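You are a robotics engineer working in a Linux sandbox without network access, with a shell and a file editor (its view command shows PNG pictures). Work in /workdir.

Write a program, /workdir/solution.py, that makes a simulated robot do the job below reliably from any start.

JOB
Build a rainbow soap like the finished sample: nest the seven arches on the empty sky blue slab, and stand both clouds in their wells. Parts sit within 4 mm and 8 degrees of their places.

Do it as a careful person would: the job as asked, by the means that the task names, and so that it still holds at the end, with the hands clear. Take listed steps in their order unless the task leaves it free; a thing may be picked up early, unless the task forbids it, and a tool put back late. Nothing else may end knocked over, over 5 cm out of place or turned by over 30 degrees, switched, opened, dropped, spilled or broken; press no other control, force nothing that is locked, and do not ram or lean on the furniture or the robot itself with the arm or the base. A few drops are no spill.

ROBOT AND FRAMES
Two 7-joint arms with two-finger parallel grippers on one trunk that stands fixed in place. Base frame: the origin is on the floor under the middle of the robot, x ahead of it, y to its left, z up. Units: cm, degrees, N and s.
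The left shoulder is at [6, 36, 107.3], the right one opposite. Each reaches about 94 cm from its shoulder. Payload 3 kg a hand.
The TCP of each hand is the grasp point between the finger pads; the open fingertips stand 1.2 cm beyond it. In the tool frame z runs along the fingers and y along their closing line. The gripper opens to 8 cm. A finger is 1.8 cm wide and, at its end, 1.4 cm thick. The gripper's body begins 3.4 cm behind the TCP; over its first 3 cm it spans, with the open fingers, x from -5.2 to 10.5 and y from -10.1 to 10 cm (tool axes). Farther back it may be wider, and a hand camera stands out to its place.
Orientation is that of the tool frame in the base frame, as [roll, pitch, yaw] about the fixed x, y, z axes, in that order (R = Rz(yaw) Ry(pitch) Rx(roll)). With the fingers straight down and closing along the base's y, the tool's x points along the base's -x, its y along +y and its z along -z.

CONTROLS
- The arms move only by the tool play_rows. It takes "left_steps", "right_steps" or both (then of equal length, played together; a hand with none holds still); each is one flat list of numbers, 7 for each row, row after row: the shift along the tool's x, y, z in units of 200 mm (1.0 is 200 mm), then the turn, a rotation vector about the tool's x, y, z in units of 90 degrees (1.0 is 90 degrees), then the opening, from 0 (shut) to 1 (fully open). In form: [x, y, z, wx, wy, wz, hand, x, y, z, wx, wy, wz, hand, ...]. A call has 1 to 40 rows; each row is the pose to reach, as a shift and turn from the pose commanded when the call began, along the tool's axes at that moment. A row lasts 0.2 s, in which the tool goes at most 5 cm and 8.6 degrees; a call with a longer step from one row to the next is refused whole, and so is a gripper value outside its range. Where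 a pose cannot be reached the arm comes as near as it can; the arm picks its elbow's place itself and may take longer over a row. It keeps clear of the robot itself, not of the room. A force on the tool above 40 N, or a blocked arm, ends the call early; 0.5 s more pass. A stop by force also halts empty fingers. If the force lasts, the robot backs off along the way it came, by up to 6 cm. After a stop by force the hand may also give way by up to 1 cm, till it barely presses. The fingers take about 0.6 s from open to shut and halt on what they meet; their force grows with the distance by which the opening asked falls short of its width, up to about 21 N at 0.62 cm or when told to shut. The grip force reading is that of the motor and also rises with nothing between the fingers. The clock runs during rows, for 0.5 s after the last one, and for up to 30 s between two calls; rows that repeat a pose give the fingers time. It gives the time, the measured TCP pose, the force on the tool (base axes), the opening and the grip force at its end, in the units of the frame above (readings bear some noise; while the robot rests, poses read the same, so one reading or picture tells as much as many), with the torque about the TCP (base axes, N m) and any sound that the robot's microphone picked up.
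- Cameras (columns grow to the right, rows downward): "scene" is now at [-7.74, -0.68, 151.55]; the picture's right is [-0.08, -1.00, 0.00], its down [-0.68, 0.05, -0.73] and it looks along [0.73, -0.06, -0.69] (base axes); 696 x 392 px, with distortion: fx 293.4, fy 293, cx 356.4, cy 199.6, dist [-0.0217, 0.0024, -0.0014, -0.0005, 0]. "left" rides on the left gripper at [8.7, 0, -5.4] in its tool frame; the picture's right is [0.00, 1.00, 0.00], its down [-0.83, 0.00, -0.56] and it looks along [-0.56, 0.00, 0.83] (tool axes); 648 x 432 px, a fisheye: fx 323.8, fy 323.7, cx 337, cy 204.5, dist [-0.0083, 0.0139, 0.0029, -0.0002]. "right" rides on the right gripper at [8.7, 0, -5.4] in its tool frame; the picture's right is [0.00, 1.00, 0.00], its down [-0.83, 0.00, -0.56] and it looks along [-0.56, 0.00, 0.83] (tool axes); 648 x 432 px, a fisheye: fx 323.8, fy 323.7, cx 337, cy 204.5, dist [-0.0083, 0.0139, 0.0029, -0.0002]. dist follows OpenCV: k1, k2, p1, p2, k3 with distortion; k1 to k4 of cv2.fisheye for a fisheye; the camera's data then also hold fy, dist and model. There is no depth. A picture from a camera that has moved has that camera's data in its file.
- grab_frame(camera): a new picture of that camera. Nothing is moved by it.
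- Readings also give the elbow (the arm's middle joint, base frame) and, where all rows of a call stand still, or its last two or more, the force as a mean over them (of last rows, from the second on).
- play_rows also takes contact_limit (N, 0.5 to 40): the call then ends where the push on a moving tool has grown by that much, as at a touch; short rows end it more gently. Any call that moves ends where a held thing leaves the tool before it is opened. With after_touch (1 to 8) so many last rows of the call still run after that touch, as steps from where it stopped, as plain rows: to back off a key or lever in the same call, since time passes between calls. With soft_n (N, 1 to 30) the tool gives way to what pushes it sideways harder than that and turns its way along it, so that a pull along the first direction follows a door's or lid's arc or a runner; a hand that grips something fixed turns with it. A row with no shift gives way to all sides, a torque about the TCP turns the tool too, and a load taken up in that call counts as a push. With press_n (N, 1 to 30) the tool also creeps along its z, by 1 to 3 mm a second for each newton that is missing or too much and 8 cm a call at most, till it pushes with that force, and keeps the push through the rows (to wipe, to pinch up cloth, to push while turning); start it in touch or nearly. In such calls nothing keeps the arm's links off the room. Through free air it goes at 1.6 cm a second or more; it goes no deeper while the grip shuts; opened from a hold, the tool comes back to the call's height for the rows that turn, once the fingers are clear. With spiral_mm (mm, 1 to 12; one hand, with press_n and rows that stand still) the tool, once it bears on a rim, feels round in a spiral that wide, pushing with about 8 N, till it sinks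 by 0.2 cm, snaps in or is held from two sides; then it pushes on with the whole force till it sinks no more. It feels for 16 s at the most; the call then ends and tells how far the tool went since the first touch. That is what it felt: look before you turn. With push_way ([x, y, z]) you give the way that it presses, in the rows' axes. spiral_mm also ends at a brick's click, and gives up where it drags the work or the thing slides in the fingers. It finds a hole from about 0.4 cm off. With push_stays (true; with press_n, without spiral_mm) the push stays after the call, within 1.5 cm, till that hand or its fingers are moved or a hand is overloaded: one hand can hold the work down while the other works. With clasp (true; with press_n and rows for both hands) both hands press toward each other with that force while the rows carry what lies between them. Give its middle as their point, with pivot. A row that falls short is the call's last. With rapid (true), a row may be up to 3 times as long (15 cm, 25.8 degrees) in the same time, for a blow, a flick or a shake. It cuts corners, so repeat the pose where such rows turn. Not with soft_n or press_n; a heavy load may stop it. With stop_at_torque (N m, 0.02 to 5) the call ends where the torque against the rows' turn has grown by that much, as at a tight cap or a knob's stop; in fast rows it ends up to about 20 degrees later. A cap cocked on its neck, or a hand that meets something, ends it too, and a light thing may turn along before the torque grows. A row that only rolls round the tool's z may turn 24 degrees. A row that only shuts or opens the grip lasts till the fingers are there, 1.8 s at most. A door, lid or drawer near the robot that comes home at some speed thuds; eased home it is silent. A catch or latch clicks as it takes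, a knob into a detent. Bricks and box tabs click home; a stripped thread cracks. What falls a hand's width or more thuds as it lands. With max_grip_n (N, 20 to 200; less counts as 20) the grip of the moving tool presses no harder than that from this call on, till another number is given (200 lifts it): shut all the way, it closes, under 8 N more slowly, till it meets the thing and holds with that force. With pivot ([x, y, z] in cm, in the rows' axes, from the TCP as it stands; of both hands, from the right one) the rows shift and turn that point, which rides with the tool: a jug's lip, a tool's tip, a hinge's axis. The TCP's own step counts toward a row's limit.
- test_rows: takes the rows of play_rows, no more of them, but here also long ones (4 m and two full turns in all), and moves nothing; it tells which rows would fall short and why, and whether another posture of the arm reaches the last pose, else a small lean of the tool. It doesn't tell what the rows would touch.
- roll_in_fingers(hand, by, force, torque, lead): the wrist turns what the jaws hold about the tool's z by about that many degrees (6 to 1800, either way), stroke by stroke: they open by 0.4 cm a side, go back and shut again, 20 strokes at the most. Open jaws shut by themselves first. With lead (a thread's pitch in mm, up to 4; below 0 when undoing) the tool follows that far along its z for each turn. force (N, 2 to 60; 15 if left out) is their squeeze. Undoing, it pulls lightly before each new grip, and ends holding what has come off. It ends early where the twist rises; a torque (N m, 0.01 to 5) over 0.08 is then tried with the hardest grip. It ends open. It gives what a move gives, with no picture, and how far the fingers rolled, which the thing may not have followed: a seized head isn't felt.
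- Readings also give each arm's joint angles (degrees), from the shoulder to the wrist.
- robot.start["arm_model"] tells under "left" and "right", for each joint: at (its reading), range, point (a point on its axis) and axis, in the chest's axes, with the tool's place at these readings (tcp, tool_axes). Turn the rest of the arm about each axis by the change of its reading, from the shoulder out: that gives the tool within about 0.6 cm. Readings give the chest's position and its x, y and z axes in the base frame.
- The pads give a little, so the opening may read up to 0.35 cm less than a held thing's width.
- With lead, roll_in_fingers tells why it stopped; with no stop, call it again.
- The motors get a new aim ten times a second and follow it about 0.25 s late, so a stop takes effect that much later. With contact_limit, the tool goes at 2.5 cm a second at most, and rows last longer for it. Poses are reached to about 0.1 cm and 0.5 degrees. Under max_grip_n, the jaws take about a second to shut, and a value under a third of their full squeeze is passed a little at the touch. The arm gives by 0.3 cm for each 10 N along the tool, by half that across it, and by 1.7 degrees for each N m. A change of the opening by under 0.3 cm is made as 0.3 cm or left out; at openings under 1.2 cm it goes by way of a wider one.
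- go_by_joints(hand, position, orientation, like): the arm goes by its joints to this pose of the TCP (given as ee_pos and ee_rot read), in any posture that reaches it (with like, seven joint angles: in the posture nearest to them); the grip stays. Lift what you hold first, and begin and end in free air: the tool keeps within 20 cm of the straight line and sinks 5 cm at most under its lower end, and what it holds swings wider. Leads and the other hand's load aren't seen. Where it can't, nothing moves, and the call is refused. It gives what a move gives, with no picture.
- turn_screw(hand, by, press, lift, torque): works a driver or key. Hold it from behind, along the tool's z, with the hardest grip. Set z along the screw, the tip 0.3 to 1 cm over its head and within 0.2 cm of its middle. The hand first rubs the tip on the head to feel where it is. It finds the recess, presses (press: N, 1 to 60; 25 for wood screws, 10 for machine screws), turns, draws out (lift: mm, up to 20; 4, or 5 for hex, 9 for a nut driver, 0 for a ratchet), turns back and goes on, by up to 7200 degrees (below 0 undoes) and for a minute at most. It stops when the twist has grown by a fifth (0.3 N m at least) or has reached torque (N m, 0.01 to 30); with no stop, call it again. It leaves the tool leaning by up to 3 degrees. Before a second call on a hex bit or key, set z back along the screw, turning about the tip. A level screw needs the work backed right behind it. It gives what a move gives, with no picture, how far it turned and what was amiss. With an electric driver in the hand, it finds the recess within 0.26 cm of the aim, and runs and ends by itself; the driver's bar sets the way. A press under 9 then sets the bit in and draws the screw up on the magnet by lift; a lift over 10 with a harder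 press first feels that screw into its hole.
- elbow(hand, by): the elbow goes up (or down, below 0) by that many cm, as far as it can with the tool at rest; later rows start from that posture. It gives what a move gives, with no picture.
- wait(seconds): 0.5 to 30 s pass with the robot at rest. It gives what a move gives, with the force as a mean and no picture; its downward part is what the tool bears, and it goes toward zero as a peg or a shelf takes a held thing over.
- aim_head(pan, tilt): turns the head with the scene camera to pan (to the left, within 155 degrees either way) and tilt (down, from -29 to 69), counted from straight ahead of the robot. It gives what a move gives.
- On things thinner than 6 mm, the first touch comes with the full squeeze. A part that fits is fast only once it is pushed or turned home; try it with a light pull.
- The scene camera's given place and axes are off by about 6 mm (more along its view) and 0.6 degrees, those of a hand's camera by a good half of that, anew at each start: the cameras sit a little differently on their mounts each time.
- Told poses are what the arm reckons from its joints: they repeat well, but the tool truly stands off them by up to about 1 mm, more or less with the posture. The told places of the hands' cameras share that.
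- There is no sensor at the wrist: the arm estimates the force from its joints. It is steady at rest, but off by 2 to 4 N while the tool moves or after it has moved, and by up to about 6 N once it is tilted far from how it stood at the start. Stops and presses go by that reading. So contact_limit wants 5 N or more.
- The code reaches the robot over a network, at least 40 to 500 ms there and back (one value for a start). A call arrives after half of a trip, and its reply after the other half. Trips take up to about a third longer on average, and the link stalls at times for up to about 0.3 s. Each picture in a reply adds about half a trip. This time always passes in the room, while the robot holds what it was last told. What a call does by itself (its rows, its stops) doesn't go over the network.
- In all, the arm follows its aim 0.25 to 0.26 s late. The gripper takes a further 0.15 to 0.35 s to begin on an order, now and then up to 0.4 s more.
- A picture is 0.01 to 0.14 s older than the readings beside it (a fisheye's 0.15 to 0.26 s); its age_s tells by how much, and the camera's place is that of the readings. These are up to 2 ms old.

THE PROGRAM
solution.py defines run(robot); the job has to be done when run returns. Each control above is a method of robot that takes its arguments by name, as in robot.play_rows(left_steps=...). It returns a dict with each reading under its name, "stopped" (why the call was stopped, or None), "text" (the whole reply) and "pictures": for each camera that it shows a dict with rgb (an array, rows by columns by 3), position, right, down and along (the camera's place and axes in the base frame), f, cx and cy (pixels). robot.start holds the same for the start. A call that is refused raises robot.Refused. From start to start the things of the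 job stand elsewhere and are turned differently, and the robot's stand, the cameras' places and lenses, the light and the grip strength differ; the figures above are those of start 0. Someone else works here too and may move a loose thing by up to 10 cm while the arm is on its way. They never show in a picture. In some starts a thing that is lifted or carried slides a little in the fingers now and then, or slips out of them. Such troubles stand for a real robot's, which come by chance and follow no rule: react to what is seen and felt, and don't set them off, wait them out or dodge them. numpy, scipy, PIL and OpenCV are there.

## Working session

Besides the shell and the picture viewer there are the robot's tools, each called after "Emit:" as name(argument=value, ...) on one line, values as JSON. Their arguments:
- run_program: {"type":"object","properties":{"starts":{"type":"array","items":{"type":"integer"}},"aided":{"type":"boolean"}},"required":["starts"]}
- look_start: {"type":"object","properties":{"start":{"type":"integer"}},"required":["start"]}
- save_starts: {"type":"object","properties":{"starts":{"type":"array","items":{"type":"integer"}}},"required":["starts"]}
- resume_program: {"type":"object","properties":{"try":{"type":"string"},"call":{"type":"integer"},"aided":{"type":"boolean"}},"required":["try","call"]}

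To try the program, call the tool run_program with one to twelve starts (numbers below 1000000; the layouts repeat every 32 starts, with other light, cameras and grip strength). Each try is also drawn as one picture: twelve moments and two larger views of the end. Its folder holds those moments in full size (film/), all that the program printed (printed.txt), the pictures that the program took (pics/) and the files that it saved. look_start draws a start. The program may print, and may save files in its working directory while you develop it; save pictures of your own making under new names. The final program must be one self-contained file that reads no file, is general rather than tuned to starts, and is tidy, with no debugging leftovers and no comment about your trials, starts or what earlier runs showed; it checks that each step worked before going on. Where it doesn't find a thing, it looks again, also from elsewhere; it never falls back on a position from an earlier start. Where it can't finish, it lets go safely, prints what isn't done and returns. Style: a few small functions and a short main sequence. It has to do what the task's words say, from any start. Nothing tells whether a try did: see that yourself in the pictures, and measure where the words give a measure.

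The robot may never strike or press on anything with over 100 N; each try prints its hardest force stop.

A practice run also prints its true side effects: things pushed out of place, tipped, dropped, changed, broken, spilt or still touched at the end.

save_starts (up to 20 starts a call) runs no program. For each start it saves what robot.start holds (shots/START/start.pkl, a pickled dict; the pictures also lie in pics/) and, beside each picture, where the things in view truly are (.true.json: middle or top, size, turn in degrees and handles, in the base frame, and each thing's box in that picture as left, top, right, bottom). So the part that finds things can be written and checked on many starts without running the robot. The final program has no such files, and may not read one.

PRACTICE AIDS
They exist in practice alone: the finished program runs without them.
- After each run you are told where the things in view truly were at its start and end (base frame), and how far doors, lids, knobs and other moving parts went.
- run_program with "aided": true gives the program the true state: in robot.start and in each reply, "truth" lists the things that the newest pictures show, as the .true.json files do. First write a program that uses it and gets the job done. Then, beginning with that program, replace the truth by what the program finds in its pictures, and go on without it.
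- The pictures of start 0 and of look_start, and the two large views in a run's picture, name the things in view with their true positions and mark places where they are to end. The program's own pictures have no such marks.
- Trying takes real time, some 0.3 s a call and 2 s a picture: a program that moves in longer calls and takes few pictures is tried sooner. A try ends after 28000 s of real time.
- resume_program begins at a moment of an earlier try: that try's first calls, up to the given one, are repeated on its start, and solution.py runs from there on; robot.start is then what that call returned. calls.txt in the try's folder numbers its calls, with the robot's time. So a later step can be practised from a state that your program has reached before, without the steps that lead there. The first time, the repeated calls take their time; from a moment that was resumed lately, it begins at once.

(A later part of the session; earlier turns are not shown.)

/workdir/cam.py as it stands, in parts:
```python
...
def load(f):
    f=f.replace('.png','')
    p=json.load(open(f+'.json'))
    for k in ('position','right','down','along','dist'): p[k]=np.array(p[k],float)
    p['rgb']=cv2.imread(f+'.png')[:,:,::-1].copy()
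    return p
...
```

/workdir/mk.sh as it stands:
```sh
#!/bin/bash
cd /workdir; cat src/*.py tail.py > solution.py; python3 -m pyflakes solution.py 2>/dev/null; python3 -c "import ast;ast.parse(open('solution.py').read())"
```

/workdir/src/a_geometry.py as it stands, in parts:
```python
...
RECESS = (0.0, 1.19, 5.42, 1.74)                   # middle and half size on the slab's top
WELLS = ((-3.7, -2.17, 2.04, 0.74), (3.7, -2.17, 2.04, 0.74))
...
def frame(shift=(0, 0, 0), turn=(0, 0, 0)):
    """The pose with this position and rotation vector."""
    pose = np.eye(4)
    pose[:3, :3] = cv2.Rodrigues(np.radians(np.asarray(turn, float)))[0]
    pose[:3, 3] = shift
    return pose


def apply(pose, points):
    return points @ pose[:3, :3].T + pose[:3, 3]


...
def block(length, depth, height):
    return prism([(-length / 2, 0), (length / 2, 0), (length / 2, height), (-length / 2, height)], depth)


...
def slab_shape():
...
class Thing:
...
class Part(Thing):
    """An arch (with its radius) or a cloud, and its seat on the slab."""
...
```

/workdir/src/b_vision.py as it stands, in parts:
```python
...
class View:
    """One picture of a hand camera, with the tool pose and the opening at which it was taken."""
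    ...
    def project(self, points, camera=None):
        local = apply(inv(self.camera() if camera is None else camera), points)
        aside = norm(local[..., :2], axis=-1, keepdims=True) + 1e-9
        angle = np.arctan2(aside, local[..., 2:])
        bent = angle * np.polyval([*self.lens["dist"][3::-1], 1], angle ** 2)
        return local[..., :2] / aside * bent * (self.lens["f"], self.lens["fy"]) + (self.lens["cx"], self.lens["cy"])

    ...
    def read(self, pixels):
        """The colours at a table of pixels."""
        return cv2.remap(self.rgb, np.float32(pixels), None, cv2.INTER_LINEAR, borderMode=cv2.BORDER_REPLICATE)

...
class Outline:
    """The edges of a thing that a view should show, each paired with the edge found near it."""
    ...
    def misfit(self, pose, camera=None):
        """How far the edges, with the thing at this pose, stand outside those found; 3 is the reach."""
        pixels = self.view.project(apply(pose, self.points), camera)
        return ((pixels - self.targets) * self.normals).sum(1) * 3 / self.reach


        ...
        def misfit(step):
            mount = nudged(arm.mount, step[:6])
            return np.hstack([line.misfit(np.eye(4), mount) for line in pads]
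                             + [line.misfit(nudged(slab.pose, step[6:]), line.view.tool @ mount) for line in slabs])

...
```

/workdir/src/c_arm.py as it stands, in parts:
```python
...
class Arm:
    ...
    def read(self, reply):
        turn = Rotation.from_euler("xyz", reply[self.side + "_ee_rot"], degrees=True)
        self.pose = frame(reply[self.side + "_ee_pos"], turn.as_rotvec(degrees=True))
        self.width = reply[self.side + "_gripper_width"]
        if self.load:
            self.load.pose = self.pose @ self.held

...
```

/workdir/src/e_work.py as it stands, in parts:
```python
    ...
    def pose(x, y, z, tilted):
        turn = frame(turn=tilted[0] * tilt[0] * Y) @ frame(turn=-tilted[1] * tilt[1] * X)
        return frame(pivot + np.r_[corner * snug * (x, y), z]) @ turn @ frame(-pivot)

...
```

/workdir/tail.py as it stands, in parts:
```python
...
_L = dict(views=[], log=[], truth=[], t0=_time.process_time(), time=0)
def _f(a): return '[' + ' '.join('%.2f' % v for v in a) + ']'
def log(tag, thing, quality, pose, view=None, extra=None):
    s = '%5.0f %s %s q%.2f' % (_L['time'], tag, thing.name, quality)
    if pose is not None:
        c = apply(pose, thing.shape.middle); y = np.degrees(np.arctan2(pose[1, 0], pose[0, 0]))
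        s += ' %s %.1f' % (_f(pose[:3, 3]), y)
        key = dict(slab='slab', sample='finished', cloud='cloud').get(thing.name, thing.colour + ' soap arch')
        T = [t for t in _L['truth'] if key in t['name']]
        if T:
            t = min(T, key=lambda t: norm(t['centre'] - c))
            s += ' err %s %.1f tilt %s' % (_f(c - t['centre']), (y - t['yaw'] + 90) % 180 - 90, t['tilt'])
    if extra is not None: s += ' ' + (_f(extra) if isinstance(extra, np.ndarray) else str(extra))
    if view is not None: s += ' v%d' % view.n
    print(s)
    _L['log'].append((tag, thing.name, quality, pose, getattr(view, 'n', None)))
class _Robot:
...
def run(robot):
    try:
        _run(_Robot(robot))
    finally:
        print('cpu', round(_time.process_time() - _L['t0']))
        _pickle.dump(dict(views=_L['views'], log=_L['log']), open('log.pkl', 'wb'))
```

View /workdir/runs/010_start3/film.png

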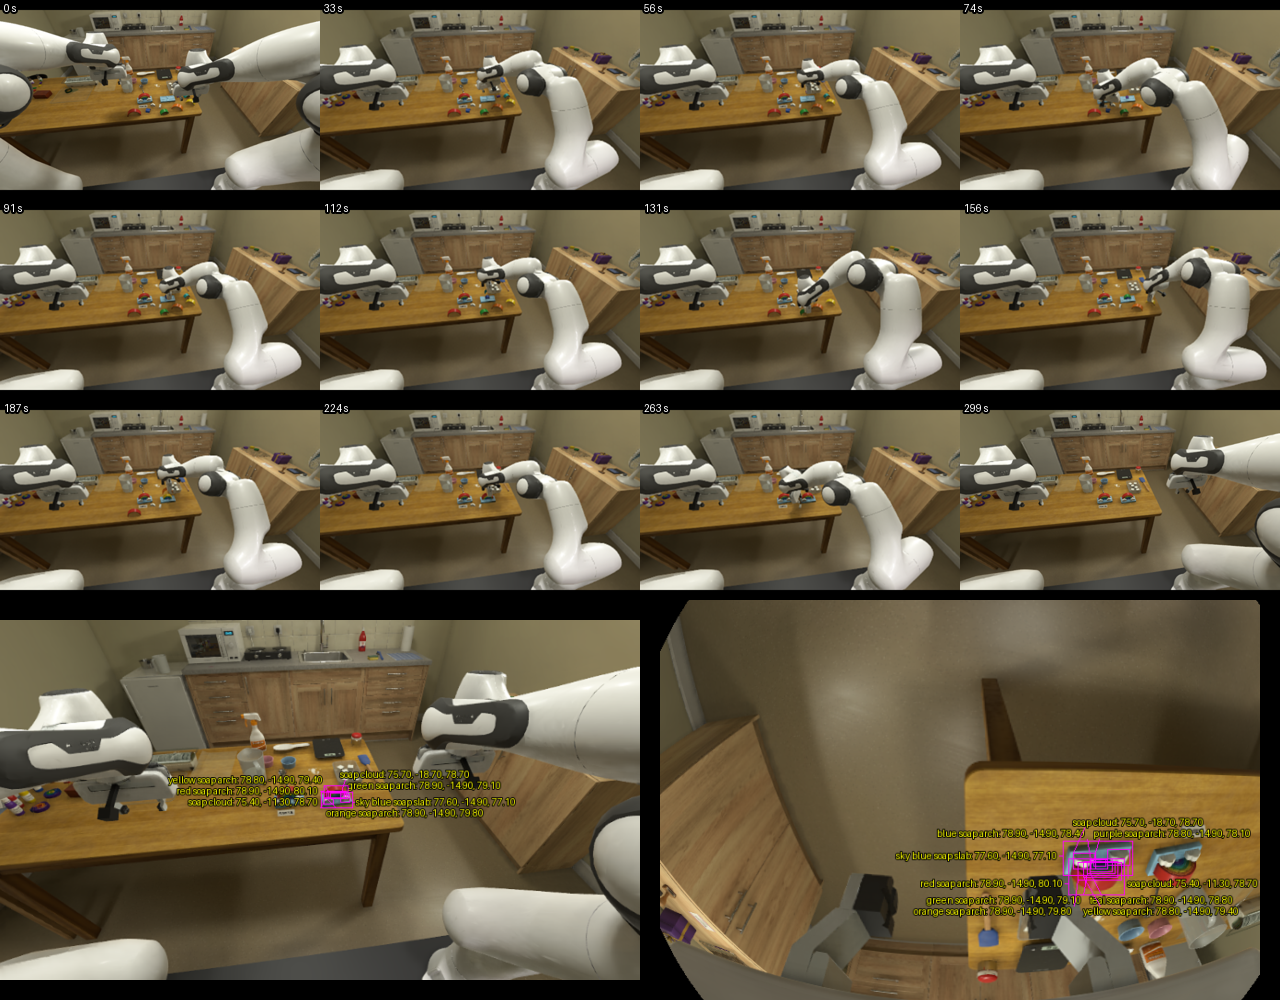

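```bash
cd /workdir && head -42 runs/010_start3/printed.txt | cut -c1-170; grep -E "verify|seated|load|routes" runs/010_start3/printed.txt | sed -n '10,42p' | sed -E 's/\[[0-9. -]+\] [-0-9.]+ err/err/' | cut -c1-150; ls runs/010_start3; du -sh runs/010_start3; df -h . | tail -1
```

```text
    5 search sample q0.57 [79.76 6.22 76.06] -83.9 err [-0.04 0.12 0.03] 0.1 tilt 0
    5 search slab q0.69 [78.38 -14.37 76.18] 90.1 err [-0.12 0.13 -0.08] 0.1 tilt 0
    5 search cloud q0.95 [69.79 -6.89 76.18] -18.0 err [-0.11 0.11 0.20] 1.0 tilt 0
    5 search cloud q0.63 [71.89 -0.71 76.18] 71.7 err [-0.11 0.09 0.20] -0.3 tilt 0
    5 search red arch q0.74 [63.41 14.80 76.18] 92.3 err [-0.39 0.10 0.16] 0.3 tilt 0
    5 search orange arch q0.78 [65.57 -20.84 76.18] 66.7 err [-0.03 0.16 0.13] 0.7 tilt 0
    5 search yellow arch q0.62 [70.73 -33.52 76.18] 60.1 err [-0.07 0.28 0.20] 1.1 tilt 0
    5 search green arch q0.79 [62.25 -9.41 76.18] 102.3 err [-0.15 0.09 0.17] 0.3 tilt 0
    5 search teal arch q0.75 [80.43 -32.71 76.18] 110.2 err [-0.07 0.29 0.14] 1.2 tilt 0
    5 search blue arch q0.89 [66.05 3.42 76.18] -20.7 err [-0.45 0.02 0.21] -0.7 tilt 0
    5 search purple arch q0.90 [81.53 -25.06 76.18] 5.7 err [-0.17 0.14 0.18] -4.3 tilt 0
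   36 inspect slab q0.93 [78.61 -14.43 75.98] -90.0 err [0.11 0.07 -0.27] 0.0 tilt 0
   36 routes purple arch q7.00 [(np.float64(1.51), 'right'), (np.float64(2.1), 'right')]
   44 locate purple arch q0.99 [81.85 -25.14 76.06] 10.8 err [0.15 0.06 0.06] 0.8 tilt 0 v5
   48 locate purple arch q0.53 [81.86 -25.16 76.06] 9.7 err [0.16 0.04 0.06] -0.3 tilt 0 v6
   52 taken purple arch q0.00 [81.86 -25.15 76.06] 9.7 err [0.16 -0.05 0.06] -0.3 tilt 0 v7
   56 load purple arch q0.97 [79.74 -14.37 83.70] -89.7 err [0.04 0.04 -0.00] 0.3 tilt 0 [-0.06 0.01 -0.01 0.12 -1.13 0.09] v8
   56 locate slab q0.95 [78.59 -14.47 76.06] -89.9 err [0.09 0.03 -0.19] 0.1 tilt 0 v8
   60 load purple arch q0.97 [79.71 -14.41 79.67] -89.6 err [0.11 0.10 -0.03] 0.4 tilt 0 [-0.06 0.01 -0.00 0.06 -0.66 0.05] v9
   60 locate slab q0.97 [78.58 -14.47 76.06] -89.9 err [0.08 0.03 -0.19] 0.1 tilt 0 v9
   66 seated purple arch q0.00 [79.67 -14.45 77.45] -89.8 err [0.07 0.05 -2.25] 0.2 tilt 0 [-0.02 0.03 -0.01 -0.10 0.10 -0.06]
   67 locate slab q0.97 [78.48 -14.48 76.08] -89.7 err [0.08 0.02 -0.17] 0.3 tilt 0 v10
   67 verify purple arch q0.89 [79.66 -14.43 77.42] -89.8 err [0.08 -0.04 0.02] 0.2 tilt 0 [-0.04 -0.01 -0.05 -1.52 0.98 -0.10] v10
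   67 routes blue arch q6.00 [(np.float64(0.8), 'right'), (np.float64(0.96), 'right')]
   74 locate blue arch q0.94 [66.53 3.49 76.06] -20.1 err [0.03 0.09 0.09] -0.1 tilt 0 v11
   77 locate blue arch q0.92 [66.58 3.45 76.05] -20.1 err [0.08 0.05 0.08] -0.1 tilt 0 v12
   81 taken blue arch q0.00 [66.57 3.42 76.05] -20.0 err [0.07 0.02 0.08] -0.0 tilt 0 v13
   86 load blue arch q0.88 [79.62 -14.52 83.65] 90.2 err [0.12 0.09 -0.02] 0.2 tilt 0 [0.04 -0.01 -0.09 -0.22 0.45 0.09] v14
   86 locate slab q0.96 [78.47 -14.46 76.07] -89.6 err [0.07 0.04 0.36] 0.4 tilt 0 v14
   89 load blue arch q0.90 [79.60 -14.50 79.53] 90.2 err [0.10 0.01 -0.04] 0.2 tilt 0 [0.03 -0.01 -0.07 -0.14 0.76 0.05] v15
   89 locate slab q0.98 [78.44 -14.49 76.06] -89.5 err [0.04 0.01 0.35] 0.5 tilt 0 v15
   96 seated blue arch q0.00 [79.56 -14.49 77.48] 90.5 err [0.06 0.01 -2.09] 0.5 tilt 0 [0.01 -0.00 -0.06 0.00 0.10 -0.02]
   97 locate slab q0.98 [78.33 -14.50 76.07] -89.2 err [0.13 0.00 0.37] -0.2 tilt 0 v16
   97 verify blue arch q0.87 [79.55 -14.46 77.40] 90.8 err [0.06 0.07 0.03] -0.2 tilt 0 [0.03 -0.04 -0.06 0.25 1.49 -0.00] v16
   97 routes teal arch q10.00 [(np.float64(0.82), 'right'), (np.float64(0.98), 'right')]
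  102 locate teal arch q0.96 [80.59 -32.94 76.05] 109.7 err [0.09 0.06 0.01] 0.7 tilt 0 v17
  105 locate teal arch q0.97 [80.62 -32.97 76.05] 109.5 err [0.12 0.03 0.01] 0.5 tilt 0 v18
  109 taken teal arch q0.00 [80.59 -32.97 76.05] 109.6 err [0.10 0.03 0.01] 0.6 tilt 0 v19
  112 load teal arch q0.82 [79.44 -14.50 83.67] 91.1 err [0.04 0.08 0.03] 0.1 tilt 0 [0.02 -0.00 -0.04 -0.01 -0.69 -0.04] v20
  112 locate slab q0.92 [78.31 -14.51 76.06] -89.2 err [0.11 -0.01 0.69] -0.2 tilt 0 v20
  115 load teal arch q0.93 [79.46 -14.49 79.70] 91.2 err [0.05 -0.01 0.06] 0.2 tilt 0 [0.01 -0.01 -0.03 -0.22 -0.87 0.11] v21
  115 locate slab q0.94 [78.31 -14.50 76.06] -89.1 err [0.11 -0.00 0.69] -0.1 tilt 0 v21
   97 verify blue arch q0.87 err [0.06 0.07 0.03] -0.2 tilt 0 [0.03 -0.04 -0.06 0.25 1.49 -0.00] v16
   97 routes teal arch q10.00 [(np.float64(0.82), 'right'), (np.float64(0.98), 'right')]
  112 load teal arch q0.82 err [0.04 0.08 0.03] 0.1 tilt 0 [0.02 -0.00 -0.04 -0.01 -0.69 -0.04] v20
  115 load teal arch q0.93 err [0.05 -0.01 0.06] 0.2 tilt 0 [0.01 -0.01 -0.03 -0.22 -0.87 0.11] v21
  121 seated teal arch q0.00 err [0.01 -0.02 -2.16] -0.2 tilt 0 [0.03 0.03 -0.05 0.20 0.10 0.05]
  123 verify teal arch q0.96 err [0.08 0.14 -0.04] -0.2 tilt 0 [0.02 -0.00 -0.06 -0.32 1.05 0.05] v22
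  123 routes green arch q11.00 [(np.float64(0.75), 'right'), (np.float64(0.93), 'right')]
  137 load green arch q0.92 err [0.04 0.06 -0.03] 0.1 tilt 0 [0.05 -0.00 -0.03 -0.11 -0.76 0.27] v26
  141 load green arch q0.97 err [0.08 0.04 0.02] 0.0 tilt 0 [0.05 -0.01 -0.05 -0.25 -0.29 0.20] v27
  147 seated green arch q0.00 err [0.02 -0.04 -2.18] -0.2 tilt 0 [0.02 0.03 -0.00 -0.10 0.20 -0.02]
  148 verify green arch q0.94 err [0.12 0.08 -0.04] -0.2 tilt 0 [0.03 -0.03 -0.08 -0.19 1.59 -0.17] v28
  148 routes yellow arch q11.00 [(np.float64(0.75), 'right'), (np.float64(0.93), 'right')]
  163 load yellow arch q0.96 err [0.08 0.05 0.02] 0.2 tilt 0 [0.08 -0.02 -0.03 -0.24 -1.67 0.33] v32
  166 load yellow arch q0.92 err [0.09 0.04 -0.03] 0.3 tilt 0 [0.09 -0.01 -0.02 -0.13 -2.82 0.36] v33
  172 seated yellow arch q0.00 err [-0.00 0.10 -2.22] 0.0 tilt 0 [0.02 0.02 -0.03 0.00 0.10 -0.09]
  174 verify yellow arch q0.92 err [0.12 0.11 0.02] 0.1 tilt 0 [0.05 -0.00 -0.05 -0.02 1.10 -0.08] v34
  174 routes orange arch q11.00 [(np.float64(0.74), 'right'), (np.float64(0.92), 'right')]
  187 load orange arch q0.96 err [0.12 0.04 0.03] 0.2 tilt 0 [0.04 -0.00 -0.03 -0.01 -1.28 0.21] v38
  191 load orange arch q0.89 err [0.15 -0.20 -0.01] -0.0 tilt 0 [0.06 -0.01 -0.04 0.11 -5.65 0.07] v39
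  197 seated orange arch q0.00 err [0.07 -0.02 -2.20] 0.1 tilt 0 [0.03 0.00 -0.02 0.20 -0.10 0.06]
  198 verify orange arch q0.95 err [0.04 0.10 -0.05] 0.5 tilt 0 [-0.01 -0.01 -0.05 0.06 -0.38 -0.05] v40
  198 routes red arch q7.00 [(np.float64(0.84), 'right'), (np.float64(0.98), 'right')]
  213 load red arch q0.84 err [0.12 0.06 0.02] -0.4 tilt 0 [0.07 -0.01 -0.03 -0.01 -1.51 -0.02] v44
  217 load red arch q0.91 err [0.11 -0.20 -0.02] -0.4 tilt 0 [0.08 -0.01 -0.03 -0.07 -6.04 0.01] v45
  226 seated red arch q0.00 err [-0.02 -0.13 -2.12] -0.3 tilt 0 [0.08 0.07 -0.06 0.30 -0.10 -0.11]
  227 verify red arch q0.96 err [0.05 0.01 -0.04] -0.2 tilt 0 [0.01 -0.06 -0.07 -0.08 -0.32 -0.01] v46
  227 routes cloud q12.00 [(np.float64(1.31), 'right'), (np.float64(1.32), 'right')]
  244 load cloud q0.92 err [-0.04 -0.03 0.04] -0.4 tilt 0 [-0.01 -0.03 0.00 -0.31 -0.31 -0.02] v50
  247 load cloud q0.93 err [0.03 -0.04 0.09] -0.5 tilt 0 [-0.01 -0.02 0.01 -0.59 -0.11 0.03] v51
  256 seated cloud q0.00 err [0.23 -0.10 -2.07] -0.2 tilt 0 [0.02 -0.06 -0.09 -0.03 -0.10 -0.18]
  258 verify cloud q0.93 err [-0.03 -0.01 0.11] -0.4 tilt 0 [0.03 0.04 0.05 -0.40 0.04 -0.34] v52
  258 routes cloud q3.00 [(np.float64(2.38), 'right'), (np.float64(2.41), 'right')]
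  276 load cloud q1.00 err [0.00 -0.01 -0.02] -0.2 tilt 0 [0.00 0.05 -0.10 0.13 0.23 0.01] v56
calls.txt
film
film.png
log.pkl
pics
printed.txt
solution.py
50M	runs/010_start3
/dev/vda        252G  1.7G   80G   3% /
```

```bash
cd /workdir && python3 - <<'E'
s=open('tail.py').read()
s=s.replace("    print(s)\n","    _T.append(s)\n").replace("def _f(a)","_T = []\n_print = print\ndef print(*a):\n    s = ' '.join(map(str, a)); _T.append('%5.0f ## ' % _L['time'] + s); _print('%.0f' % _L['time'], s[:150])\ndef _f(a)")
s=s.replace("        _pickle.dump(","        open('log.txt', 'w').write('\\n'.join(_T) + '\\n')\n        _pickle.dump(")
s=s.replace("c = apply(pose, thing.shape.middle);","c = apply(pose, np.array([0, 0, 1.1 if thing.name == 'slab' else thing.shape.middle[2]]));")
s=s.replace("""        if T:
""","""        if T and tag != 'seated':
""")
open('tail.py','w').write(s)
E
./mk.sh
```

```text
(no output)
```

Emit:
run_program(starts=[2,4,5,6,12,14], aided=true)

```text
start 2: the program ran to its end; ended at 313 s after 163 calls; force stops 0; side effects: none; picture: runs/011_start2/film.png
truly, at the start (base frame, cm): sky blue soap slab middle [79.3, -10.3, 77.1], turned -78.0 degrees; purple soap arch middle [81.2, -26.3, 76.7], turned 68.0 degrees; blue soap arch middle [71.9, 1.4, 77.0], turned -86.0 degrees; teal soap arch middle [72.9, -26.8, 77.4], turned 159.0 degrees; green soap arch middle [64.3, -0.3, 77.7], turned -90.0 degrees; yellow soap arch middle [65.1, -28.7, 78.0], turned -111.0 degrees; orange soap arch middle [63.6, -13.9, 78.4], turned 104.0 degrees; red soap arch middle [65.4, 12.8, 78.7], turned -121.0 degrees; soap cloud middle [59.7, -3.1, 77.3], turned 73.0 degrees; soap cloud middle [71.0, -18.3, 77.3], turned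 -58.0 degrees; sample sign middle [73.0, 11.5, 77.1], turned -90.0 degrees; finished rainbow soap middle [79.2, 9.5, 79.4], turned -90.0 degrees; soap base cube middle [88.9, -21.0, 77.8], turned 5.0 degrees; soap base cube middle [90.0, -16.1, 77.8], turned -28.0 degrees; soap base cube middle [92.9, -20.3, 77.8], turned 33.0 degrees; soap cube tub middle [94.5, -18.0, 78.2], turned 3.0 degrees
truly, at the end (base frame, cm): sky blue soap slab middle [78.5, -10.5, 77.1], turned -76.0 degrees; green soap arch middle [79.7, -10.2, 79.1], turned 104.0 degrees; yellow soap arch middle [79.7, -10.2, 79.4], turned 104.0 degrees; orange soap arch middle [79.8, -10.2, 79.8], turned -76.0 degrees; red soap arch middle [79.7, -10.2, 80.1], turned 104.0 degrees; soap cloud middle [59.7, -3.1, 77.3], turned 73.0 degrees; soap cloud middle [71.0, -18.3, 77.3], turned -58.0 degrees; sample sign middle [73.0, 11.5, 77.1], turned -90.0 degrees; finished rainbow soap middle [79.2, 9.5, 79.4], turned -90.0 degrees; soap base cube middle [90.0, -16.1, 77.8], turned -28.0 degrees; soap base cube middle [88.9, -21.0, 77.8], turned 5.0 degrees; soap base cube middle [92.9, -20.3, 77.8], turned 33.0 degrees; soap cube tub middle [94.5, -18.0, 78.2], turned 3.0 degrees; soap base cube middle [96.0, -17.2, 77.8], turned 12.0 degrees; soap base cube middle [99.9, -15.5, 77.8], turned 40.0 degrees; spoon middle [95.5, 13.0, 76.9], turned 12.0 degrees
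256 the cloud is not where it was
276 the cloud is not where it was
293 the cloud is not where it was
313 the cloud is not where it was
313 cpu 34

start 4: the program ran to its end; ended at 372 s after 173 calls; force stops 0; side effects: none; picture: runs/011_start4/film.png
truly, at the start (base frame, cm): sky blue soap slab middle [74.6, 4.7, 77.1], turned -88.0 degrees; purple soap arch middle [72.6, -16.5, 76.7], turned -20.0 degrees; blue soap arch middle [66.2, 1.2, 77.0], turned 66.0 degrees; teal soap arch middle [66.5, -18.4, 77.4], turned -91.0 degrees; green soap arch middle [67.2, 11.6, 77.7], turned -84.0 degrees; yellow soap arch middle [58.8, -19.0, 78.0], turned 99.0 degrees; orange soap arch middle [58.8, -3.1, 78.4], turned -107.0 degrees; red soap arch middle [59.4, 23.6, 78.7], turned -80.0 degrees; soap cloud middle [73.4, -7.9, 77.3], turned 123.0 degrees; soap cloud middle [62.2, -11.4, 77.3], turned -21.0 degrees; sample sign middle [66.1, 21.0, 77.1], turned -111.0 degrees; finished rainbow soap middle [75.2, 21.6, 79.4], turned -90.0 degrees; soap base cube middle [83.9, -11.0, 77.8], turned 5.0 degrees; soap base cube middle [85.0, -6.1, 77.8], turned -28.0 degrees
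truly, at the end (base frame, cm): sky blue soap slab middle [73.7, 4.2, 77.1], turned -90.0 degrees; purple soap arch middle [74.9, 4.1, 78.1], turned 90.0 degrees; blue soap arch middle [74.9, 4.1, 78.4], turned 90.0 degrees; teal soap arch middle [74.9, 4.0, 78.8], turned -90.0 degrees; green soap arch middle [74.9, 4.0, 79.1], turned -89.0 degrees; yellow soap arch middle [74.9, 4.0, 79.4], turned 90.0 degrees; orange soap arch middle [74.9, 4.1, 79.8], turned -90.0 degrees; red soap arch middle [74.9, 4.1, 80.1], turned -90.0 degrees; soap cloud middle [71.6, 0.5, 78.7], turned 90.0 degrees; soap cloud middle [71.5, 7.8, 78.7], turned 90.0 degrees; sample sign middle [66.1, 21.0, 77.1], turned -111.0 degrees
248 the red arch is not where it was
372 cpu 26

start 5: the program ran to its end; ended at 199 s after 95 calls; force stops 0; side effects: rb yellow is still touched; picture: runs/011_start5/film.png
truly, at the start (base frame, cm): sky blue soap slab middle [79.2, -8.5, 77.1], turned -85.0 degrees; purple soap arch middle [81.1, -20.6, 76.7], turned -106.0 degrees; blue soap arch middle [72.2, 3.3, 77.0], turned -111.0 degrees; teal soap arch middle [72.5, -25.4, 77.4], turned 127.0 degrees; green soap arch middle [63.4, 3.7, 77.7], turned -94.0 degrees; yellow soap arch middle [65.0, -26.5, 78.0], turned -98.0 degrees; orange soap arch middle [64.5, -14.6, 78.4], turned 84.0 degrees; red soap arch middle [62.5, 15.8, 78.7], turned -93.0 degrees; soap cloud middle [72.3, -18.6, 77.3], turned -14.0 degrees; soap cloud middle [65.8, -3.5, 77.3], turned 61.0 degrees; sample sign middle [69.3, 13.4, 77.1], turned -92.0 degrees; finished rainbow soap middle [80.3, 10.5, 79.4], turned -92.0 degrees; soap base cube middle [88.9, -21.0, 77.8], turned 5.0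 degrees
truly, at the end (base frame, cm): sky blue soap slab middle [78.8, -8.5, 77.1], turned -84.0 degrees; purple soap arch middle [80.0, -8.3, 78.1], turned 96.0 degrees; blue soap arch middle [80.0, -8.3, 78.4], turned -84.0 degrees; teal soap arch middle [80.0, -8.4, 78.8], turned -84.0 degrees; green soap arch middle [80.0, -8.3, 79.1], turned 96.0 degrees; yellow soap arch middle [79.9, -8.3, 79.4], turned -84.0 degrees; orange soap arch middle [64.5, -14.6, 78.4], turned 84.0 degrees; red soap arch middle [62.5, 15.8, 78.7], turned -93.0 degrees; soap cloud middle [72.3, -18.6, 77.3], turned -14.0 degrees; soap cloud middle [65.8, -3.5, 77.3], turned 61.0 degrees; soap base cube middle [90.0, -16.1, 77.8], turned -28.0 degrees; soap base cube middle [88.9, -21.0, 77.8], turned 5.0 degrees; soap cube tub middle [94.5, -18.0, 78.2], turned 3.0 degrees; soap base cube middle [92.9, -20.3, 77.8], turned 33.0 degrees; soap base cube middle [96.0, -17.2, 77.8], turned 12.0 degrees; finished rainbow soap middle [80.3, 10.5, 79.4], turned -92.0 degrees
199    STOP stopped in row 13 (right hand): the force on the tool changed by as much as was asked; the commanded pose now lies on the row's line, as far a
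199 the right hand met something
199 cpu 21

start 6: the program ran to its end; ended at 255 s after 125 calls; force stops 0; side effects: none; picture: runs/011_start6/film.png
truly, at the start (base frame, cm): sky blue soap slab middle [78.5, -4.0, 77.1], turned 91.0 degrees; purple soap arch middle [68.5, -0.5, 76.7], turned -161.0 degrees; blue soap arch middle [72.5, 6.8, 77.0], turned -78.0 degrees; teal soap arch middle [74.5, -17.8, 77.4], turned 165.0 degrees; green soap arch middle [63.8, 6.7, 77.7], turned 10.0 degrees; yellow soap arch middle [64.3, -16.8, 78.0], turned -119.0 degrees; orange soap arch middle [63.0, -5.3, 78.4], turned -93.0 degrees; red soap arch middle [66.1, 22.8, 78.7], turned -84.0 degrees; soap cloud middle [69.9, -6.4, 77.3], turned -80.0 degrees; soap cloud middle [80.7, -19.3, 77.3], turned 64.0 degrees; sample sign middle [72.1, 17.5, 77.1], turned -93.0 degrees; finished rainbow soap middle [79.5, 17.9, 79.4], turned -88.0 degrees
truly, at the end (base frame, cm): sky blue soap slab middle [78.0, -4.3, 77.1], turned 91.0 degrees; blue soap arch middle [76.8, -4.4, 78.4], turned -89.0 degrees; teal soap arch middle [76.8, -4.4, 78.8], turned -89.0 degrees; green soap arch middle [76.8, -4.5, 79.1], turned 91.0 degrees; yellow soap arch middle [76.8, -4.5, 79.4], turned -89.0 degrees; orange soap arch middle [76.8, -4.5, 79.8], turned -89.0 degrees; red soap arch middle [76.8, -4.3, 80.2], turned -89.0 degrees; soap cloud middle [69.9, -6.4, 77.3], turned -80.0 degrees; soap cloud middle [80.7, -19.3, 77.3], turned 64.0 degrees; soap base cube middle [90.0, -11.1, 77.8], turned -28.0 degrees; soap base cube middle [88.9, -16.0, 77.8], turned 5.0 degrees; soap base cube middle [92.9, -15.3, 77.8], turned 33.0 degrees; soap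 cube tub middle [94.5, -13.0, 78.2], turned 3.0 degrees; finished rainbow soap middle [79.5, 17.9, 79.4], turned -88.0 degrees; sample sign middle [72.1, 17.5, 77.1], turned -93.0 degrees; soap base cube middle [96.0, -12.2, 77.8], turned 12.0 degrees
254 there is no way to bring the cloud to its seat
254 there is no way to bring the cloud to its seat
254 there is no way to bring the cloud to its seat
254 there is no way to bring the cloud to its seat
254 cpu 168

start 12: the program ran to its end; ended at 307 s after 160 calls; force stops 0; side effects: none; picture: runs/011_start12/film.png
truly, at the start (base frame, cm): sky blue soap slab middle [73.2, -7.4, 77.1], turned -83.0 degrees; purple soap arch middle [74.4, -20.4, 76.7], turned -102.0 degrees; blue soap arch middle [62.9, 1.1, 77.0], turned -152.0 degrees; teal soap arch middle [70.1, -29.0, 77.4], turned -103.0 degrees; green soap arch middle [56.3, -2.8, 77.7], turned 94.0 degrees; yellow soap arch middle [58.3, -26.6, 78.0], turned -97.0 degrees; orange soap arch middle [58.4, -15.3, 78.4], turned -50.0 degrees; red soap arch middle [60.0, 11.2, 78.7], turned -51.0 degrees; soap cloud middle [64.9, -6.5, 77.3], turned -89.0 degrees; soap cloud middle [67.1, -19.6, 77.3], turned -13.0 degrees; sample sign middle [68.0, 11.5, 77.1], turned -90.0 degrees; finished rainbow soap middle [74.2, 9.5, 79.4], turned -90.0 degrees; pouring jug middle [92.5, 27.0, 83.2], turned -155.0 degrees; spoon middle [90.5, 13.0, 76.9], turned 12.0 degrees; soap base cube middle [83.9, -21.0, 77.8], turned 5.0 degrees; soap base cube middle [85.0, -16.1, 77.8], turned -28.0 degrees
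truly, at the end (base frame, cm): sky blue soap slab middle [72.1, -7.7, 77.1], turned -83.0 degrees; purple soap arch middle [73.3, -7.6, 78.1], turned -83.0 degrees; blue soap arch middle [73.3, -7.5, 78.4], turned -83.0 degrees; teal soap arch middle [73.3, -7.5, 78.8], turned -83.0 degrees; green soap arch middle [73.3, -7.5, 79.1], turned 97.0 degrees; yellow soap arch middle [73.3, -7.5, 79.4], turned -83.0 degrees; orange soap arch middle [73.3, -7.5, 79.8], turned -83.0 degrees; red soap arch middle [73.3, -7.5, 80.1], turned -83.0 degrees; soap cloud middle [69.5, -4.2, 78.7], turned -83.0 degrees; soap cloud middle [70.4, -11.6, 78.7], turned -84.0 degrees
307 cpu 27

start 14: the program ran to its end; ended at 279 s after 161 calls; force stops 0; side effects: none; picture: runs/011_start14/film.png
truly, at the start (base frame, cm): sky blue soap slab middle [75.3, -11.0, 77.1], turned -87.0 degrees; purple soap arch middle [77.6, -23.8, 76.7], turned -180.0 degrees; blue soap arch middle [64.6, 1.9, 77.0], turned 21.0 degrees; teal soap arch middle [70.3, -26.8, 77.4], turned -172.0 degrees; green soap arch middle [58.1, -0.1, 77.7], turned -87.0 degrees; yellow soap arch middle [60.5, -26.9, 78.0], turned -64.0 degrees; orange soap arch middle [58.1, -11.4, 78.4], turned -91.0 degrees; red soap arch middle [57.1, 12.6, 78.7], turned 83.0 degrees; soap cloud middle [65.2, -5.9, 77.3], turned -126.0 degrees; soap cloud middle [63.0, -13.4, 77.3], turned -68.0 degrees; sample sign middle [65.8, 14.3, 77.1], turned -109.0 degrees; finished rainbow soap middle [74.9, 10.1, 79.4], turned -90.0 degrees; pouring jug middle [92.5, 27.0, 83.2], turned -155.0 degrees; soap base cube middle [83.9, -21.0, 77.8], turned 5.0 degrees; spoon middle [90.5, 13.0, 76.9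], turned 12.0 degrees; soap base cube middle [85.0, -16.1, 77.8], turned -28.0 degrees
truly, at the end (base frame, cm): sky blue soap slab middle [74.3, -11.2, 77.1], turned -87.0 degrees; purple soap arch middle [75.5, -11.2, 78.1], turned -86.0 degrees; blue soap arch middle [75.5, -11.2, 78.4], turned 93.0 degrees; teal soap arch middle [75.5, -11.2, 78.8], turned -87.0 degrees; green soap arch middle [75.6, -11.2, 79.1], turned -87.0 degrees; yellow soap arch middle [75.6, -11.2, 79.4], turned -87.0 degrees; orange soap arch middle [75.5, -11.2, 79.8], turned -87.0 degrees; red soap arch middle [75.6, -11.2, 80.1], turned 93.0 degrees; soap cloud middle [72.0, -7.7, 78.7], turned -87.0 degrees; soap cloud middle [72.4, -15.1, 78.7], turned -88.0 degrees
279 cpu 26
```

```bash
cd /workdir; grep -E "cloud" runs/011_start2/log.txt | head -12; echo; tail -14 runs/011_start5/log.txt | cut -c1-330; echo; grep -E "red|search" runs/011_start4/log.txt | tail -22 | cut -c1-170; echo;  grep -E "red arch" runs/011_start6/log.txt | cut -c1-170
```

```text
    4 search cloud q0.89 [70.90 -18.17 75.93] 122.3 err [-0.10 0.13 -0.04] 0.3 tilt 0
    4 search cloud q0.89 [59.59 -3.09 75.93] 71.9 err [-0.11 0.01 -0.04] -1.1 tilt 0
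  245 routes cloud q14.00 [(np.float64(1.13), 'right'), (np.float64(1.15), 'right')]
  256 locate cloud q0.39 [59.63 -3.03 75.94] 72.8 err [-0.07 0.07 -0.03] -0.2 tilt 0 v47
  256 ## the cloud is not where it was
  265 search cloud q0.59 [73.03 9.72 75.94] 88.6 err [13.33 12.82 -0.04] 15.6 tilt 0
  265 routes cloud q14.00 [(np.float64(2.34), 'right'), (np.float64(2.36), 'right')]
  276 locate cloud q0.28 [72.45 9.98 75.94] 83.5 err [12.75 13.08 -0.03] 10.5 tilt 0 v50
  276 ## the cloud is not where it was
  282 search cloud q0.58 [73.03 9.90 75.94] 89.4 err [13.33 13.00 -0.04] 16.4 tilt 0
  282 routes cloud q14.00 [(np.float64(2.39), 'right'), (np.float64(2.41), 'right')]
  293 locate cloud q0.32 [72.42 9.96 75.94] 82.9 err [12.72 13.06 -0.03] 9.9 tilt 0 v53

  168 seated green arch q0.00 [79.98 -8.33 77.39] -83.7 [0.03 0.01 -0.07 0.00 0.00 0.04]
  170 locate slab q0.78 [78.76 -8.50 75.96] -83.7 err [-0.04 -0.00 -0.04] 0.3 tilt 0 v28
  170 verify green arch q0.86 [79.97 -8.39 77.29] -83.8 err [-0.03 -0.13 -0.13] 0.2 tilt 0 [0.02 0.02 -0.06 -0.05 1.34 -0.04] v28
  170 routes yellow arch q11.00 [(np.float64(0.93), 'right'), (np.float64(1.03), 'right')]
  179 locate yellow arch q0.91 [65.01 -26.46 75.94] 82.0 err [0.01 0.04 -0.04] 0.0 tilt 0 v29
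  182 locate yellow arch q0.99 [65.02 -26.48 75.93] 82.0 err [0.02 0.02 -0.05] -0.0 tilt 0 v30
  186 taken yellow arch q0.00 [65.01 -26.47 75.93] 82.0 err [0.00 0.03 -0.05] -0.0 tilt 0 v31
  189 load yellow arch q0.92 [79.94 -8.29 83.17] 96.2 err [0.05 0.05 -0.11] 0.2 tilt 0 [0.08 -0.02 -0.46 -0.15 -1.81 0.12] v32
  189 locate slab q0.96 [78.83 -8.48 75.95] -83.7 err [0.03 0.02 -0.05] 0.3 tilt 0 v32
  193 load yellow arch q0.90 [80.00 -8.26 79.07] 96.0 err [0.01 -0.04 -0.12] -0.0 tilt 0 [0.08 -0.02 -0.45 0.03 -2.33 -0.13] v33
  193 locate slab q0.95 [78.80 -8.48 75.95] -83.6 err [-0.00 0.02 -0.05] 0.4 tilt 0 v33
  199 ##    STOP stopped in row 13 (right hand): the force on the tool changed by as much as was asked; the commanded pose now lies on the row's line, as far along as the tool got
  199 ## the right hand met something
  199 ## cpu 21

    5 search slab q0.55 [74.54 4.77 75.99] 92.3 err [-0.06 0.07 -0.01] 0.3 tilt 0
    5 search cloud q0.99 [73.26 -7.98 75.99] 123.6 err [-0.14 -0.08 0.02] 0.6 tilt 0
    5 search cloud q0.87 [62.11 -11.42 75.99] 158.9 err [-0.09 -0.02 0.02] -0.1 tilt 0
    5 search red arch q0.68 [59.31 23.57 75.99] 100.5 err [-0.09 -0.03 -0.03] 0.5 tilt 0
    5 search orange arch q0.84 [58.66 -3.14 75.99] 72.6 err [-0.14 -0.04 -0.06] -0.4 tilt 0
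    5 search yellow arch q0.77 [58.68 -18.97 75.99] 98.6 err [-0.12 0.03 0.01] -0.4 tilt 0
    5 search green arch q0.82 [67.11 11.64 75.99] 96.2 err [-0.09 0.04 -0.02] 0.2 tilt 0
    5 search teal arch q0.81 [66.38 -18.39 75.99] 89.2 err [-0.12 0.01 -0.05] 0.2 tilt 0
    5 search blue arch q0.73 [66.18 1.19 75.99] 65.8 err [-0.02 -0.01 0.02] -0.2 tilt 0
    5 search purple arch q1.00 [72.49 -16.50 75.99] -19.1 err [-0.11 0.00 -0.01] 0.9 tilt 0
  243 routes red arch q12.00 [(np.float64(0.73), 'left'), (np.float64(0.9), 'left')]
  248 locate red arch q0.16 [58.69 22.95 75.97] 88.7 err [-0.51 8.15 -0.05] -11.3 tilt 0 v41
  248 ## the red arch is not where it was
  256 search red arch q0.92 [59.15 14.86 75.97] 99.5 err [-0.05 0.06 -0.05] -0.5 tilt 0
  256 routes red arch q12.00 [(np.float64(0.73), 'left'), (np.float64(0.9), 'left')]
  266 locate red arch q0.78 [59.14 14.80 75.95] 99.6 err [-0.06 -0.00 -0.07] -0.4 tilt 0 v44
  268 locate red arch q0.77 [59.17 14.80 75.94] 99.7 err [-0.03 -0.00 -0.08] -0.3 tilt 0 v45
  273 taken red arch q0.00 [59.14 14.79 75.94] 99.7 err [-0.06 -0.01 -0.08] -0.3 tilt 0 v46
  277 load red arch q1.00 [74.99 4.08 83.57] 91.9 err [-0.01 0.00 -0.15] -0.1 tilt 0 [-0.09 0.01 -0.05 0.01 2.56 0.01] v47
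  280 load red arch q0.99 [75.02 4.17 79.51] 92.1 err [0.01 0.11 -0.11] 0.1 tilt 0 [-0.08 0.00 -0.05 -0.04 2.91 0.11] v48
  290 seated red arch q0.00 [74.98 4.34 77.48] 92.0 [-0.01 0.02 -0.14 0.10 0.20 -0.17]
  292 verify red arch q0.93 [74.92 4.11 77.44] 91.9 err [-0.08 0.11 -0.09] -0.1 tilt 2 [-0.13 -0.05 0.09 0.08 4.24 0.22] v49

    5 search red arch q0.71 [66.16 22.85 75.77] 96.4 err [0.06 0.05 -0.25] 0.4 tilt 0
  217 routes red arch q8.00 [(np.float64(1.22), 'left'), (np.float64(1.32), 'left')]
  229 locate red arch q0.96 [66.10 22.81 75.92] 96.4 err [-0.00 0.01 -0.10] 0.4 tilt 0 v41
  232 locate red arch q0.93 [66.11 22.77 75.93] 96.4 err [0.01 -0.03 -0.09] 0.4 tilt 0 v42
  236 taken red arch q0.00 [66.13 22.77 75.93] 96.5 err [0.02 -0.03 -0.09] 0.5 tilt 0 v43
  240 load red arch q0.88 [76.85 -4.10 83.50] 91.0 err [0.05 -0.09 -0.12] 0.0 tilt 0 [-0.03 0.01 -0.04 0.10 0.17 -0.06] v44
  244 load red arch q0.90 [76.86 -4.12 79.48] 91.2 err [0.07 0.02 -0.14] 0.2 tilt 0 [-0.02 0.02 -0.04 0.24 0.99 -0.06] v45
  253 seated red arch q0.00 [76.85 -4.28 77.44] 91.6 [-0.03 -0.02 -0.12 -0.25 0.00 -0.19]
  254 verify red arch q0.85 [76.82 -4.45 77.46] 91.5 err [0.02 -0.17 -0.06] 0.5 tilt 2 [0.17 -0.04 0.12 -0.03 -0.51 0.10] v46
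```

```bash
cd /workdir && cat > dev.py <<'E'
import pickle,glob,sys,json
def log(*a,**k): pass
exec(''.join(open(f).read() for f in sorted(glob.glob('/workdir/src/*.py'))))
np.set_printoptions(precision=2,suppress=True,linewidth=200)
NOM=frame((8.66,0,-5.39))@np.block([[Rotation.from_euler('xyz',[-34.2,0,90],degrees=True).as_matrix(),np.zeros((3,1))],[np.zeros((1,3)),1]])
class FA:
    def __init__(s,side='right'): s.mount=NOM.copy(); s.balance=np.ones(3); s.side=side; s.load=None
    def view(s,r,p):
        s.pose=frame(r[s.side+'_ee_pos']); s.pose[:3,:3]=Rotation.from_euler('xyz',r[s.side+'_ee_rot'],degrees=True).as_matrix(); s.width=r[s.side+'_gripper_width']
        return View(s,p)
class Run:
    def __init__(s,d): s.d=pickle.load(open(f'/workdir/runs/{d}/log.pkl','rb'))
    def view(s,n):
        d=s.d['views'][n]; a=FA(d['side']); a.mount,a.balance,a.pose,a.width=d['mount'],d['balance'],d['tool'],d['opening']
        if n<2:
            e=[e for e in s.d['views'][2:] if e['side']==d['side']]
            if e: a.mount,a.balance=e[0]['mount'],e[0]['balance']
        v=View(a,{**d['lens'],'rgb':cv2.imdecode(d['lens']['rgb'],1)}); v.truth=d['truth']; v.n=n; v.d=d; return v
    def things(s,n):
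        return [mk(name,pose) for tag,name,q,pose,k in s.d['log'] if k==n and pose is not None]
def mk(name,pose=None):
    t=Thing('slab','sky',slab_shape()) if name=='slab' else Part('white',WELLS[0]) if name=='cloud' else Part(name.split()[0],RECESS)
    t.pose=pose; return t
def draw(view,things,others=(),reach=0.1,k=2):
    im=cv2.resize(view.lens['rgb'][:,:,::-1].copy(),None,fx=k,fy=k,interpolation=cv2.INTER_CUBIC)
    for t in things:
        o=Outline(view,t,[x for x in others if x is not t],reach)
        if not len(o.points): continue
        m=o.misfit(t.pose)*o.reach/3
        for p,e,s in zip(view.project(apply(t.pose,o.points)),m,o.sure):
            cv2.circle(im,tuple(np.int32(((p+.5)*k-.5)*16)),20,(255,255,255) if not s else (0,255,0) if abs(e)<.75 else (0,255,255) if abs(e)<1.5 else (255,0,255),-1,cv2.LINE_AA,4)
    if hasattr(view,'n'): cv2.putText(im,str(view.n),(5,20),0,.7,(255,255,255),2)
    return im
def grid(ims,cols,f='/workdir/v/a.png'):
    ims=list(ims)
    while len(ims)%cols: ims.append(ims[0]*0)
    cv2.imwrite(f,np.vstack([np.hstack(ims[i:i+cols]) for i in range(0,len(ims),cols)]))
def yaw(p): return np.degrees(np.arctan2(p[1,0],p[0,0]))
E
cat > sv.py <<'E'
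# usage: sv.py cols scale run:n,n,n run:n ...
from dev import *
ims=[]
for a in sys.argv[3:]:
    d,ns=a.split(':'); r=Run(d)
    for n in eval(f'[{ns}]'):
        T=r.things(n); ims.append(draw(r.view(n),T,T,k=float(sys.argv[2])))
grid(ims,int(sys.argv[1]))
E
python3 sv.py 2 1.4 010_start3:6,39,45 011_start2:47
```

```text
(no output)
```

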